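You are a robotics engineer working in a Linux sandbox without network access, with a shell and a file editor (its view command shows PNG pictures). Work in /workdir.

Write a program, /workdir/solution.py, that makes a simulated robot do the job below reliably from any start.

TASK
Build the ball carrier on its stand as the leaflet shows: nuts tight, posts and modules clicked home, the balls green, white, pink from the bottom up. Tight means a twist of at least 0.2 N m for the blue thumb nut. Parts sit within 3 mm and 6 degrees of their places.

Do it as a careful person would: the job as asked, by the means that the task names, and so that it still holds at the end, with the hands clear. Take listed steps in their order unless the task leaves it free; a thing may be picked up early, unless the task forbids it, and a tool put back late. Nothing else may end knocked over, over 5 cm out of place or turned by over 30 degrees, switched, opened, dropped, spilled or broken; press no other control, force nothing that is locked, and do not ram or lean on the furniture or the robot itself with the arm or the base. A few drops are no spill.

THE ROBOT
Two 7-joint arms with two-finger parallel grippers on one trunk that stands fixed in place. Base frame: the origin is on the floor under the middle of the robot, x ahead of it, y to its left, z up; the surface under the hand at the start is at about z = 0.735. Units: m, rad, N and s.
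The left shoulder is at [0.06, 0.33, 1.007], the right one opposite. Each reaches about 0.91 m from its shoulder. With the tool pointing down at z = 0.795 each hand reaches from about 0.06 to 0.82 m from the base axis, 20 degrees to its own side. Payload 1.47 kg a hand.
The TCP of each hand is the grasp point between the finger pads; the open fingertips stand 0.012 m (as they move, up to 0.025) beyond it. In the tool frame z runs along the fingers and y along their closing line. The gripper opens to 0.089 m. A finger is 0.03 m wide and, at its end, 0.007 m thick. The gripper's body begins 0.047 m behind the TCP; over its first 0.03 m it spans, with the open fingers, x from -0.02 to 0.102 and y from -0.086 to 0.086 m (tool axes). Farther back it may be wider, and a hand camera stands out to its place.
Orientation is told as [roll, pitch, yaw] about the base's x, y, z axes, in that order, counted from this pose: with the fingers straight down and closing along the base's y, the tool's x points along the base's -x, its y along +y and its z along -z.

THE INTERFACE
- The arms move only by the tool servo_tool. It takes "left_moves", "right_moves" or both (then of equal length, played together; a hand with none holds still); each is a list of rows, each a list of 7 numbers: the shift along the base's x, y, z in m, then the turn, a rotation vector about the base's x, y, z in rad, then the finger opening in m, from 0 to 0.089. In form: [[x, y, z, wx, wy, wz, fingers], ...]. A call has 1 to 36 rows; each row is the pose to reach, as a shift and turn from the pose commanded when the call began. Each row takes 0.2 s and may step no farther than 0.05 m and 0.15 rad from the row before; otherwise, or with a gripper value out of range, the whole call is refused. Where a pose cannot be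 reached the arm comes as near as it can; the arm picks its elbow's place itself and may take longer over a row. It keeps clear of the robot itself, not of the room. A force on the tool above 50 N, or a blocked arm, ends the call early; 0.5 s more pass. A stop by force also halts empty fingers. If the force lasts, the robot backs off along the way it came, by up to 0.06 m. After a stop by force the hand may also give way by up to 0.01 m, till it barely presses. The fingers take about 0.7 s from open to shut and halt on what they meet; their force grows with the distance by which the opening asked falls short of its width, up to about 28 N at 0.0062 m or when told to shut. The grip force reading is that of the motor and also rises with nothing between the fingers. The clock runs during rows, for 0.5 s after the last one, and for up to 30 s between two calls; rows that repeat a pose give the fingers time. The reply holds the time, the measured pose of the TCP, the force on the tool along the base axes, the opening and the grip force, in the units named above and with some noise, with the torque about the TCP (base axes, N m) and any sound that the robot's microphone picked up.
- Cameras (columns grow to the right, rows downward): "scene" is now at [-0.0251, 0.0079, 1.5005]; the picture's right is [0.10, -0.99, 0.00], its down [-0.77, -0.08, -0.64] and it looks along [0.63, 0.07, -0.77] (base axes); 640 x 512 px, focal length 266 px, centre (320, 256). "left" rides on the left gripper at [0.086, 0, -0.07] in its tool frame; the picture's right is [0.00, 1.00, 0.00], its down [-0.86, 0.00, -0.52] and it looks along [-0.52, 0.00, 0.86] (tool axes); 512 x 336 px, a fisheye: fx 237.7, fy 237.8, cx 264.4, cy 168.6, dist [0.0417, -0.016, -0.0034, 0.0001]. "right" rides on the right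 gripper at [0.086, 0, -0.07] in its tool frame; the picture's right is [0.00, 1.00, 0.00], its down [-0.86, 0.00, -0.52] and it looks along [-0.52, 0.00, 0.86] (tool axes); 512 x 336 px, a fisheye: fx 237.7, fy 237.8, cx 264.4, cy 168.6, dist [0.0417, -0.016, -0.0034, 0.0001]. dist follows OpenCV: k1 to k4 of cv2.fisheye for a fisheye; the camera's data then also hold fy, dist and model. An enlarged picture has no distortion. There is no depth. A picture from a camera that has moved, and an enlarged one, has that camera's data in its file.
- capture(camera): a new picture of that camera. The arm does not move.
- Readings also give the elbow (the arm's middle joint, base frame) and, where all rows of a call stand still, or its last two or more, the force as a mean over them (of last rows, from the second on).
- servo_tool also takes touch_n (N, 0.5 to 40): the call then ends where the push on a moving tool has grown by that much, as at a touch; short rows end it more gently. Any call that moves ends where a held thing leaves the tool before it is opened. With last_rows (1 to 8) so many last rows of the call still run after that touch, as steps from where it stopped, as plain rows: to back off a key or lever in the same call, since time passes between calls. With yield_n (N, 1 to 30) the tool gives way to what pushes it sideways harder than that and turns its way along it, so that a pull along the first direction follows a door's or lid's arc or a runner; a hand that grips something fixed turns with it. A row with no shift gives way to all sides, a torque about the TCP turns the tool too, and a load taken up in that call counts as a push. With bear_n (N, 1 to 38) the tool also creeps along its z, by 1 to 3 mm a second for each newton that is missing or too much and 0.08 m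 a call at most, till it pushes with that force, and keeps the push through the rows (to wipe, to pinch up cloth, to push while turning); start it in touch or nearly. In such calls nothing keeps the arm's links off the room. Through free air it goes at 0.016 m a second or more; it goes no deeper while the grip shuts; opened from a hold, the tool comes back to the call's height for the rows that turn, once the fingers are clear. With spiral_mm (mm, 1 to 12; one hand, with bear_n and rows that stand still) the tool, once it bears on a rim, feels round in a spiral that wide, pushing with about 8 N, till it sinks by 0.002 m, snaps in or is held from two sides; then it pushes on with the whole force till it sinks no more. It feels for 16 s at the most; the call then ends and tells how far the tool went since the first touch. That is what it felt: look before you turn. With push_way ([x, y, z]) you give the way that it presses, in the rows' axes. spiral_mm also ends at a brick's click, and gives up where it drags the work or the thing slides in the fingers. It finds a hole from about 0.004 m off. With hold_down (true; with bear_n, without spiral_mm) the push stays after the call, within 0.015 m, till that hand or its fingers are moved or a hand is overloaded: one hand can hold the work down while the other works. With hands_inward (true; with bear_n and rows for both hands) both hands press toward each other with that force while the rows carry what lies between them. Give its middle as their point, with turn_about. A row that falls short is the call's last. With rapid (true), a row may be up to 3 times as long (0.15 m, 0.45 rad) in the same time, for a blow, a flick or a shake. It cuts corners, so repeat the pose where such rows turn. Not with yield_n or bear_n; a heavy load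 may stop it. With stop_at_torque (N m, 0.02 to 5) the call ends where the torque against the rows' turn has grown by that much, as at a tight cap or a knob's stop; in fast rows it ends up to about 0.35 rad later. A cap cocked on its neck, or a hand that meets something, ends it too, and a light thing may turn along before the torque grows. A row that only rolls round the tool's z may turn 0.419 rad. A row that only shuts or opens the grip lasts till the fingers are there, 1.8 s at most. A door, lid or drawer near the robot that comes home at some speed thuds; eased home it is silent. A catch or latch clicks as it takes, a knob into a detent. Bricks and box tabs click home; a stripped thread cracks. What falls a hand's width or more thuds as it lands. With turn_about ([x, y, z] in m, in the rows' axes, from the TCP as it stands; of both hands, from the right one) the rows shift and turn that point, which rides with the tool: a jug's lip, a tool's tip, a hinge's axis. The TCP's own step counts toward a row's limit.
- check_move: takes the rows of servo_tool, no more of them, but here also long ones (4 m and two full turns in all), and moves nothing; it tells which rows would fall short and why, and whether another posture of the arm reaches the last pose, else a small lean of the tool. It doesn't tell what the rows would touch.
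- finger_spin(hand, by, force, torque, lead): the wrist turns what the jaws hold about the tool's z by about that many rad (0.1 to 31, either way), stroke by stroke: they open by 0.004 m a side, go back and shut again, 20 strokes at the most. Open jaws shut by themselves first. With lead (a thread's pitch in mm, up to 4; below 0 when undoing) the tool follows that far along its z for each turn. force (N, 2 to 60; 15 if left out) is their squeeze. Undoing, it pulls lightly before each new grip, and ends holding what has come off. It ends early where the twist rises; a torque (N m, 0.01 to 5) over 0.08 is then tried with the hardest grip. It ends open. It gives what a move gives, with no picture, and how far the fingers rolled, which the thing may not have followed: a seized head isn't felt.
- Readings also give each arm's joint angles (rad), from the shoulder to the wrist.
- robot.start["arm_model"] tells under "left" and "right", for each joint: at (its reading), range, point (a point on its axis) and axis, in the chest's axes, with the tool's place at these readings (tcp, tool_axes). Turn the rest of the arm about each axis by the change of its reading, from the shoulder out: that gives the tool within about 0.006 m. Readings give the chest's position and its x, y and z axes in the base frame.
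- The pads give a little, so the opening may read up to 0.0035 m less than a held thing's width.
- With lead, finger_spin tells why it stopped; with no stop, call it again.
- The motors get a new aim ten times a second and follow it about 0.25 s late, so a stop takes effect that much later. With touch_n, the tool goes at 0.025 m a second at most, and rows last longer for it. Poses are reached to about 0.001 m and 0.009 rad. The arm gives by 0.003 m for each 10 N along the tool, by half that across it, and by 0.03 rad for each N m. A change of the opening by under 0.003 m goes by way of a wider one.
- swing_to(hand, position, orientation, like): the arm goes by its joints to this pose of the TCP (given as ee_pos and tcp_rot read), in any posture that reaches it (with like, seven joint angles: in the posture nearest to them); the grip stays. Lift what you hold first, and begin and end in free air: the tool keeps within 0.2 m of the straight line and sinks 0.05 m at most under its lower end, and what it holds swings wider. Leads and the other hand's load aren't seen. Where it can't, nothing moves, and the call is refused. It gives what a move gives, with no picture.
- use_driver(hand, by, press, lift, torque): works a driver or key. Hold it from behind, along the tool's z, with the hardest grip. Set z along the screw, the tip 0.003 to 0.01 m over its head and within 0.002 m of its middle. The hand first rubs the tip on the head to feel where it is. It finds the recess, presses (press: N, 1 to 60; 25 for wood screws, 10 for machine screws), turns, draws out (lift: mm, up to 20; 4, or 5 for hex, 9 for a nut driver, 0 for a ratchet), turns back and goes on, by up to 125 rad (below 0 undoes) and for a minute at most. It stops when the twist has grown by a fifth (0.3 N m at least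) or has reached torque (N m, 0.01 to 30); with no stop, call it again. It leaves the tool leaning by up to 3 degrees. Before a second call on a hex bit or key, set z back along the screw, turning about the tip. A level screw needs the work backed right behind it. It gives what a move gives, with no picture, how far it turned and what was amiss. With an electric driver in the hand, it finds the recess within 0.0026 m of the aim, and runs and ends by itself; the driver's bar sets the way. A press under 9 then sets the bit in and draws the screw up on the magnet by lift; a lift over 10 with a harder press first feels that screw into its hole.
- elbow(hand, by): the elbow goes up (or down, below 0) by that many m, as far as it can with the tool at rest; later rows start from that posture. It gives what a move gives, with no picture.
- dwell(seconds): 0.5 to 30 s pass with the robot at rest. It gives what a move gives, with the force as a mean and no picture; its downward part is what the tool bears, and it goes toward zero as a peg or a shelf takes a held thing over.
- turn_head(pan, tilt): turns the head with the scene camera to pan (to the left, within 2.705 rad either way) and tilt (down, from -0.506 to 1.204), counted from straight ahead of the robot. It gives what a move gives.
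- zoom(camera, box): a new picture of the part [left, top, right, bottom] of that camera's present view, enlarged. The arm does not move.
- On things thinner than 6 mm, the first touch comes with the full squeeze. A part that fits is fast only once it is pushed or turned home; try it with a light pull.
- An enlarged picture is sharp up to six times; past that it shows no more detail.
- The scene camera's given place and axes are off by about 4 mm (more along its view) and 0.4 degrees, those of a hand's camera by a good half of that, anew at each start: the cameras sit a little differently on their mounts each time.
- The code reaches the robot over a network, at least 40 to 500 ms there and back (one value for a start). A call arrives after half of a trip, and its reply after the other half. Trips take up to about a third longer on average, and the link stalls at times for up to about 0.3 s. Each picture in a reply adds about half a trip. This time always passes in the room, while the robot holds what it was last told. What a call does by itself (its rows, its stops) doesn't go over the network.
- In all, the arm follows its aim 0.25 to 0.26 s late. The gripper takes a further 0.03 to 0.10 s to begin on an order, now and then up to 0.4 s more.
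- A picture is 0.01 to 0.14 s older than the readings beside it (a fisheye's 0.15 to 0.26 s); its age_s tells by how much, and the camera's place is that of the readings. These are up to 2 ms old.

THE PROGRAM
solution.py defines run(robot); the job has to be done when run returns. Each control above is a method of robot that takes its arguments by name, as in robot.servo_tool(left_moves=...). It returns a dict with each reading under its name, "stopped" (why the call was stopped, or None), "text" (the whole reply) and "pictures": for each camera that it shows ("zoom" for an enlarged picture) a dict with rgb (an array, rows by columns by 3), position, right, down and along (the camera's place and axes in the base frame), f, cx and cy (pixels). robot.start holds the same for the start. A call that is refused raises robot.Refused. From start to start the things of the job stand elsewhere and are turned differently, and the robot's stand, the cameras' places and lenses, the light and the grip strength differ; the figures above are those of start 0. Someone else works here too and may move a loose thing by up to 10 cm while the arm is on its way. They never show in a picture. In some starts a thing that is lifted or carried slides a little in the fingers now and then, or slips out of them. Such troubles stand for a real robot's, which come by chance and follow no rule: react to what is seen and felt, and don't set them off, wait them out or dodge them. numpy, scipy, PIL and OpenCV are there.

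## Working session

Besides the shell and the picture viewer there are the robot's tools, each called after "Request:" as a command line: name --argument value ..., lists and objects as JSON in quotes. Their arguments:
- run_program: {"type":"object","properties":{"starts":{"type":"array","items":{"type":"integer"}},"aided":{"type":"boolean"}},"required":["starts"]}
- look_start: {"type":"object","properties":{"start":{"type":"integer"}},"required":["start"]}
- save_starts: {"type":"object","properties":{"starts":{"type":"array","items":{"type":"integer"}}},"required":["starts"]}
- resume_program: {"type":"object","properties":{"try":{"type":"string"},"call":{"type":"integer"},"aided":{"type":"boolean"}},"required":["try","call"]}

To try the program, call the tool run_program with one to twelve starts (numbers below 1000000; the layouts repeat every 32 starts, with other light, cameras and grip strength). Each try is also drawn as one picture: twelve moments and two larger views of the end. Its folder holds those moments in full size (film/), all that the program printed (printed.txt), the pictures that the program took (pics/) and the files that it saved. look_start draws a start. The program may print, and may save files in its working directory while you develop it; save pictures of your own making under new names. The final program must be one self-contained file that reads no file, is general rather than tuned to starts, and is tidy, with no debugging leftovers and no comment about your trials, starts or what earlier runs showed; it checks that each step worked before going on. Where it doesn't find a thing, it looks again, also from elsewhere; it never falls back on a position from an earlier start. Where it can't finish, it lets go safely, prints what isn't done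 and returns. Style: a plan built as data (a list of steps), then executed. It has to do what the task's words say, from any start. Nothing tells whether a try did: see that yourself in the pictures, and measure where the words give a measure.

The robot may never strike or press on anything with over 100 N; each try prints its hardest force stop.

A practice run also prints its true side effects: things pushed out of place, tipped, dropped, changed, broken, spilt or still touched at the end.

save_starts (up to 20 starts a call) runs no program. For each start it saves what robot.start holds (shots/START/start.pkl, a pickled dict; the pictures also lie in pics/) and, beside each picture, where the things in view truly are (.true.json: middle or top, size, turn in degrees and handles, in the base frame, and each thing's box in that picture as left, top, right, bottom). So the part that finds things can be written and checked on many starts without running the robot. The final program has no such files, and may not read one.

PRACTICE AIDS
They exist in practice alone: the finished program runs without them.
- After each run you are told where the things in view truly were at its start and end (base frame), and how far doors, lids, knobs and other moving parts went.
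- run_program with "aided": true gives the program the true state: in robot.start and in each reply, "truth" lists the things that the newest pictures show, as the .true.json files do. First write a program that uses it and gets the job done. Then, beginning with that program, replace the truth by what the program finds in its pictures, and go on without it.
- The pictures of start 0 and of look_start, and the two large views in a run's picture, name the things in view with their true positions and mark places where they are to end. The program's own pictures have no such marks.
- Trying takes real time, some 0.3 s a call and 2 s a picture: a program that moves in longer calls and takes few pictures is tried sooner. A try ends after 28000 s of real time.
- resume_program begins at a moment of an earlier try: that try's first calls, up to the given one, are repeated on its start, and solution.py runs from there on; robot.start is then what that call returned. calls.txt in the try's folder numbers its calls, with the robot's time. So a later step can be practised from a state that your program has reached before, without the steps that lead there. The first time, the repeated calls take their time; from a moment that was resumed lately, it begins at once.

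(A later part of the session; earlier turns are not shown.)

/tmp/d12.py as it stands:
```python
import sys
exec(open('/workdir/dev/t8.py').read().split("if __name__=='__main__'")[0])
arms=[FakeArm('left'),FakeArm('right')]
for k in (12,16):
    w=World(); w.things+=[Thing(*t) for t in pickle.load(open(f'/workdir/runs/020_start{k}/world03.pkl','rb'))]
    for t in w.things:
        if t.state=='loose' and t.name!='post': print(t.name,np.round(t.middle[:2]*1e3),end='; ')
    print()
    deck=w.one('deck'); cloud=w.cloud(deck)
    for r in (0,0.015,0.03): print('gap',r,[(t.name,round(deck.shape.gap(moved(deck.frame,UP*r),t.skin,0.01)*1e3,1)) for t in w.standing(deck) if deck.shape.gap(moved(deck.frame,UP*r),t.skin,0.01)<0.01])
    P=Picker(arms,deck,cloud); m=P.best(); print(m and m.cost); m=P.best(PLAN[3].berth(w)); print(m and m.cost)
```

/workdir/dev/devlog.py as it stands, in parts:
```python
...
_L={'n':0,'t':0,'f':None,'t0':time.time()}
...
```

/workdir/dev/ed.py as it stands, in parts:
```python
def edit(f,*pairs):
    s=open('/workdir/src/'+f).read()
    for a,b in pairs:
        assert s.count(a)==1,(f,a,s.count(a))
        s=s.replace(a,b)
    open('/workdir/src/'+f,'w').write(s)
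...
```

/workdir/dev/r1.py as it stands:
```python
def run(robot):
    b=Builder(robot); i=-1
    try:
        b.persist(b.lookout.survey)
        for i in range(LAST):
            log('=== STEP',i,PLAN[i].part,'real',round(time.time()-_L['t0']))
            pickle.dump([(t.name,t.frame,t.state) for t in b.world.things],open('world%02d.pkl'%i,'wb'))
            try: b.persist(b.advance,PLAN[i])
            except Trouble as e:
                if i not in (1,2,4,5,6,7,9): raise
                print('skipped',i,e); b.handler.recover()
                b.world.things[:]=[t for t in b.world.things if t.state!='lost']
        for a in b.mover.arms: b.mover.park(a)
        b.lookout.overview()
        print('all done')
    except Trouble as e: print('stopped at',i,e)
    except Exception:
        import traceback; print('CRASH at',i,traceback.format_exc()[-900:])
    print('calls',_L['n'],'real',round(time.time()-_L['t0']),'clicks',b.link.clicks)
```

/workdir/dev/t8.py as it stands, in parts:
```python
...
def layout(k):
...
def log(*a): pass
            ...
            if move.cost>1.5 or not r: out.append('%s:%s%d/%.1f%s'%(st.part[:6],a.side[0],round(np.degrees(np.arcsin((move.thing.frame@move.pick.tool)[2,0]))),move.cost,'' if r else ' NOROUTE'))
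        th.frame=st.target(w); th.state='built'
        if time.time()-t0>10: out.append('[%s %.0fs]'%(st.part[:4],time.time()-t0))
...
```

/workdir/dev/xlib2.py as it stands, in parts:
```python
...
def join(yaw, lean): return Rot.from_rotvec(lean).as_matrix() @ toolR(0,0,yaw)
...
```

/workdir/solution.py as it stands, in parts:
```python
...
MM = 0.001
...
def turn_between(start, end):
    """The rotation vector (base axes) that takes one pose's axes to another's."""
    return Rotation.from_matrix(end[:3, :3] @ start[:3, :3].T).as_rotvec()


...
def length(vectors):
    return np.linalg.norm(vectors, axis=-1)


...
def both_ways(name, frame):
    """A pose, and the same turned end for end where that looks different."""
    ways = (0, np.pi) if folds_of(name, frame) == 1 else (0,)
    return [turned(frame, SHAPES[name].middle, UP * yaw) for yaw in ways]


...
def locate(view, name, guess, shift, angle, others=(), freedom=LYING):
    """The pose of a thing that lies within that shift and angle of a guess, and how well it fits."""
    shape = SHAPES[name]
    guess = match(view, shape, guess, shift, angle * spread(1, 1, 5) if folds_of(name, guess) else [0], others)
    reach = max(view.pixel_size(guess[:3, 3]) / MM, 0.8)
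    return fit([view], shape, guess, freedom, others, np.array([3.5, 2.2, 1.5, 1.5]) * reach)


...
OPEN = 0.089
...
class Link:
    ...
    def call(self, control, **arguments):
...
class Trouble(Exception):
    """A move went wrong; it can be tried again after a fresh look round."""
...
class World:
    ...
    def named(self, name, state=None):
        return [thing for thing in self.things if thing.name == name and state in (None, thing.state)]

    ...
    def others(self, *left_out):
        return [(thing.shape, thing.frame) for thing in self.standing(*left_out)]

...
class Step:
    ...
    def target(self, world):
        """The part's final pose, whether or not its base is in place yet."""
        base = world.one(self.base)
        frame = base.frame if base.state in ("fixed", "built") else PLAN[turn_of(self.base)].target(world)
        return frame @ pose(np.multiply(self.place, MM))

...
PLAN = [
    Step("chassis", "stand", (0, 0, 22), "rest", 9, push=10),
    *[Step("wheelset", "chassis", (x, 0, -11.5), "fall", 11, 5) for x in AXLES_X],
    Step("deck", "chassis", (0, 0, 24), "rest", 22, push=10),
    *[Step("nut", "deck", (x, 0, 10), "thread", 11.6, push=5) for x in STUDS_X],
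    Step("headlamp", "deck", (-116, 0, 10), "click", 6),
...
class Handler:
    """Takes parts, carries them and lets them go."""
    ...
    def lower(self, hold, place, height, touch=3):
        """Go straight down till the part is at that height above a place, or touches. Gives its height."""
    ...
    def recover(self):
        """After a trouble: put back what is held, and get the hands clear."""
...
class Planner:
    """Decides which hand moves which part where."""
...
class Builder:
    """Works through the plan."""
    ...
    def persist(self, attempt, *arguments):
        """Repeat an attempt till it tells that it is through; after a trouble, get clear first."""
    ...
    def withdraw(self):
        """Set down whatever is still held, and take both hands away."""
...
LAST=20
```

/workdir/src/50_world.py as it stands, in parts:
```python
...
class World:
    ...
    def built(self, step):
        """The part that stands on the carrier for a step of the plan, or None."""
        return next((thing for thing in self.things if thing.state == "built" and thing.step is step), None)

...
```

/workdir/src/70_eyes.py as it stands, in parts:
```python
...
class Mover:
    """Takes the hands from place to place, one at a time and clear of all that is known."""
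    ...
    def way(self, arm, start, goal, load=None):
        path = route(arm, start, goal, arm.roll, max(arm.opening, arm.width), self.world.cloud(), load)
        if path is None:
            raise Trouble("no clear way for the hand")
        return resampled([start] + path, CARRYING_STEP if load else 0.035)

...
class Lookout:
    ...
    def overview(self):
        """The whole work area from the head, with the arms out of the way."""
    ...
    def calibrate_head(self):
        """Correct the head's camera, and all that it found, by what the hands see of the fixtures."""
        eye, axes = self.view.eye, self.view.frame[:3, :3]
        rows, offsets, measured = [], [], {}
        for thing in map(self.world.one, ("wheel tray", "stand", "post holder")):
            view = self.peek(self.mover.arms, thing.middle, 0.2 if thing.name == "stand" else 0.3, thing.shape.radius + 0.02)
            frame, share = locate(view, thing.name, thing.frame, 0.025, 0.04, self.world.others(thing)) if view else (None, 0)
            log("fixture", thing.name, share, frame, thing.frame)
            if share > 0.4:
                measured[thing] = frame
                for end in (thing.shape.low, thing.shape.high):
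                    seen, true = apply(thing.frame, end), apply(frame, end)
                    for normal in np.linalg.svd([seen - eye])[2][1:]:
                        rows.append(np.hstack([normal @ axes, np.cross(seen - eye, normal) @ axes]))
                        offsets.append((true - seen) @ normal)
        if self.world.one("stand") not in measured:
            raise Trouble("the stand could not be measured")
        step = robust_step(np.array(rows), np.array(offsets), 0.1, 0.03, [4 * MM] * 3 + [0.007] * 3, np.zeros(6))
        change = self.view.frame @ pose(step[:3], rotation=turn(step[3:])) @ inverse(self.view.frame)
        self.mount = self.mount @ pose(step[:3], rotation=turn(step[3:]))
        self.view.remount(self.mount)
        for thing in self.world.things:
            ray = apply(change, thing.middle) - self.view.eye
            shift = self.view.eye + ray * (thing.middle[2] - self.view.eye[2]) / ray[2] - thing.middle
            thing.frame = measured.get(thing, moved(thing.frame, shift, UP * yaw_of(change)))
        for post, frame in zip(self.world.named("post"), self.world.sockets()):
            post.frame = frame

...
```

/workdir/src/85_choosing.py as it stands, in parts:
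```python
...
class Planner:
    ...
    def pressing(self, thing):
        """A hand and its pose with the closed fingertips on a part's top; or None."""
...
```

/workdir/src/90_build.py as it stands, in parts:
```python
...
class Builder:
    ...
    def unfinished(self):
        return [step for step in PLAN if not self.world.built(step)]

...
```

View /tmp/m.png

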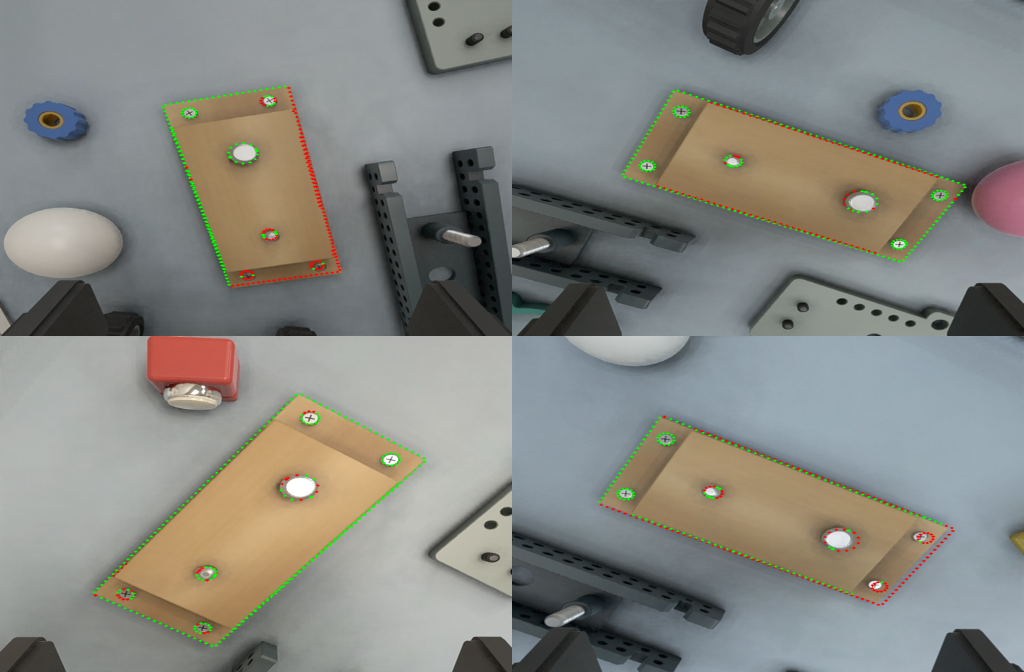

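```bash
cd /workdir; python - <<'E'
exec(open('/workdir/dev/ed.py').read())
edit('70_eyes.py',('''            frame, share = locate(view, thing.name, thing.frame, 0.025, 0.04, self.world.others(thing)) if view else (None, 0)
            log("fixture", thing.name, share, frame, thing.frame)
            if share > 0.4:
                measured[thing] = frame
''','''            if view is None:
                continue
            frame, share, guess = max(((*locate(view, thing.name, guess, 0.025, 0.04, self.world.others(thing)), guess)
                                       for guess in both_ways(thing.name, thing.frame)), key=lambda tried: tried[1])
            log("fixture", thing.name, share, frame, thing.frame)
            if share > 0.4:
                thing.frame, measured[thing] = guess, frame
'''))
open('/workdir/dev/r1.py','w').write('''import random
DROP=0.0; LOOSE=0.0
_H={'row':None,'rng':None,'b':None}
_grip=Handler.grip
def _grip2(self,move):
    hold=_grip(self,move)
    _H['row']=_H['rng'].randint(3,34) if _H['rng'].random()<DROP*(0.5 if 'ball' in hold.thing.name else 1) else None
    return hold
Handler.grip=_grip2
_lead=Mover.lead
def _lead2(self,arm,way):
    k,hold=_H['row'],_H['b'].handler.hold
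    if hold and k is not None:
        _H['row']=None; k=min(k,len(way)-2); rows=[]
        for i,t in enumerate(way[:k+2]):
            rows.append([*map(float,t[:3,3]-arm.aim[:3,3]),*map(float,turn_between(arm.aim,t)),arm.opening if i<k else min(OPEN,arm.width+0.012)])
        if max(length(np.array(r[3:6])) for r in rows)<2.8:
            log('DROP',hold.thing.name,k,way[k]@hold.pose); print('test drop',hold.thing.name,end='; ')
            self.link.call('servo_tool',**{arm.side+'_moves':rows}); arm.aim=arm.tool; arm.opening=rows[-1][-1]
            raise Trouble('test drop')
    _lead(self,arm,way)
Mover.lead=_lead2
_click=Handler.click
def _click2(self,hold,step,place,attempt):
    if attempt==0 and _H['rng'].random()<LOOSE:
        c=self.link.clicks
        if self.lower(hold,place,2.5*MM)<3.4*MM and self.link.clicks==c: log('LOOSE',hold.thing.name); print('test loose',hold.thing.name,end='; '); return True
        if self.link.clicks>c: return True
    return _click(self,hold,step,place,attempt)
Handler.click=_click2
def run(robot):
    b=_H['b']=Builder(robot); i=-1; _H['rng']=random.Random(float(robot.start['left_ee_pos'][0])+LAST)
    skipped=[]; un=b.unfinished; b.unfinished=lambda:[s for s in un() if s not in skipped]
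    try:
        b.persist(b.lookout.survey)
        for _ in range(40):
            if not b.unfinished(): break
            i=PLAN.index(b.unfinished()[0])
            log('=== STEP',i,PLAN[i].part,'real',round(time.time()-_L['t0']))
            pickle.dump([(t.name,t.frame,t.state) for t in b.world.things],open('world%02d.pkl'%i,'wb'))
            try: b.persist(b.advance,PLAN[i])
            except Trouble as e:
                pickle.dump([(t.name,t.frame,t.state,t.examined) for t in b.world.things],open('fail%02d.pkl'%i,'wb'))
                if i not in (1,2,4,5,6,7,9,16,17,18) or len(skipped)>1: raise
                print('skipped',i,e); b.handler.recover(); skipped.append(PLAN[i])
                b.world.things[:]=[t for t in b.world.things if t.state!='lost']
        print('all done')
    except Trouble as e: print('stopped at',i,e)
    except Exception:
        import traceback; print('CRASH at',i,traceback.format_exc()[-900:])
    try: b.withdraw(); b.lookout.overview()
    except Exception as e: print('end',repr(e))
    print('calls',_L['n'],'real',round(time.time()-_L['t0']),'clicks',b.link.clicks,'unheard',b.unheard)
''')
E
cat > dev/mk.py <<'E'
# usage: mk.py runfile SEED [DROP LOOSE]  -> solution.py (dev build)
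import sys,glob,py_compile
rf,last=sys.argv[1],int(sys.argv[2])
s='\n\n'.join(open(f).read() for f in sorted(glob.glob('/workdir/src/*.py'))+['/workdir/dev/devlog.py',rf])+f'\nLAST={last}\n'
if len(sys.argv)>3: s+=f'DROP={sys.argv[3]}\nLOOSE={sys.argv[4]}\n'
open('/workdir/solution.py','w').write(s); py_compile.compile('/workdir/solution.py',doraise=True)
E
python dev/final.py; python dev/lint.py | head -20; cat dev/final.py
sed -i "s/th.frame=st.target(w); th.state='built'/th.frame=st.target(w); th.state='built'; th.step=st/" dev/t8.py
cat >> /tmp/d12.py <<'E'
    print(P.shift)
w,view=layout(4); P=Planner(w,arms)
for st in PLAN[:14]:
    th=w.named(st.part,'loose')[0]; th.frame=st.target(w); th.state='built'; th.step=st
for k in (4,15,6,5):
  w,view=layout(k); P=Planner(w,arms); out=[]
  for i,st in enumerate(PLAN):
    th=w.named(st.part,'loose')[0]; th.frame=st.target(w); th.state='built'; th.step=st
    if i in (9,13,14,19):
      out.append('|')
      for s2 in PLAN[:i+1]:
        if s2.joint=='click':
            r=P.pressing(w.built(s2)); out.append(s2.part[:2]+(':-' if r is None else ':%s%.0f'%(r[0].side[0],np.degrees(np.arccos(-r[1][2,2])))))
  print(k,*out)
E
python /tmp/d12.py | grep -v "^gap\|^deck"
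```

```text
2476 lines; longest 132
unused local axes in solid_edges
unused local struck in stencils
unused local inner in stencils
unused local outer in stencils
unused local best_yaw in peaks
unused local angle in reconstruct
unused local tip in jaws_shape
unused local knuckle in jaws_shape
unused local least in best
unused local frame in calibrate_hand
unused local tree in neighbours
unused local merit in clear_spots
unused local thing in clicked
used once: ['run']
odd attrs: {'start', 'Refused'}
# builds the final solution.py: src/*.py without the log lines
import glob,re,ast,py_compile
s='\n\n'.join(open(f).read().rstrip('\n')+'\n' for f in sorted(glob.glob('/workdir/src/*.py')))
s=''.join(l for l in s.splitlines(True) if not re.match(r'\s*log\(',l))
s=s.replace('except self.link.robot.Refused as refusal:','except self.link.robot.Refused:')
assert 'log(' not in s.replace('np.log(','')
open('/workdir/solution.py','w').write(s); py_compile.compile('/workdir/solution.py',doraise=True)
print(len(s.splitlines()),'lines; longest',max(map(len,s.splitlines())))
1.6306238465926506
2.0212492361837304
[0.01 0.01 0.  ]
2.0400000000002496
2.0400000000007004
[-0.01  0.01  0.  ]
4 | he:l0 mo:l0 ba:- re:l0 | he:l0 mo:l0 ba:- re:l15 po:l0 po:l0 po:l0 po:l0 | he:l0 mo:l0 ba:- re:l15 po:l0 po:l0 po:l0 po:l0 | he:l0 mo:l0 ba:- re:l30 po:l0 po:l0 po:l0 po:l0
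15 | he:l0 mo:r0 ba:- re:l0 | he:l0 mo:r0 ba:- re:r15 po:l15 po:l15 po:l0 po:l0 | he:l0 mo:r0 ba:- re:r15 po:l15 po:l15 po:l0 po:l0 | he:l0 mo:r0 ba:- re:l30 po:l0 po:l15 po:l0 po:l0
6 | he:l0 mo:r0 ba:- re:l0 | he:l0 mo:r0 ba:- re:r15 po:l15 po:l15 po:l0 po:l0 | he:l0 mo:r0 ba:- re:r15 po:l15 po:l15 po:l0 po:l0 | he:l0 mo:r0 ba:- re:r30 po:l15 po:l15 po:l0 po:l0
5 | he:l0 mo:l0 ba:- re:l0 | he:l0 mo:l0 ba:- re:r15 po:l0 po:l0 po:l0 po:l0 | he:l0 mo:l0 ba:- re:r15 po:l0 po:l0 po:l0 po:l0 | he:l0 mo:l0 ba:- re:l30 po:l0 po:l0 po:l0 po:l0
```

```bash
cd /workdir; python dev/mk.py dev/r1.py 21 0.12 0.1; cp -r src /tmp/src_021
```

```text
(no output)
```

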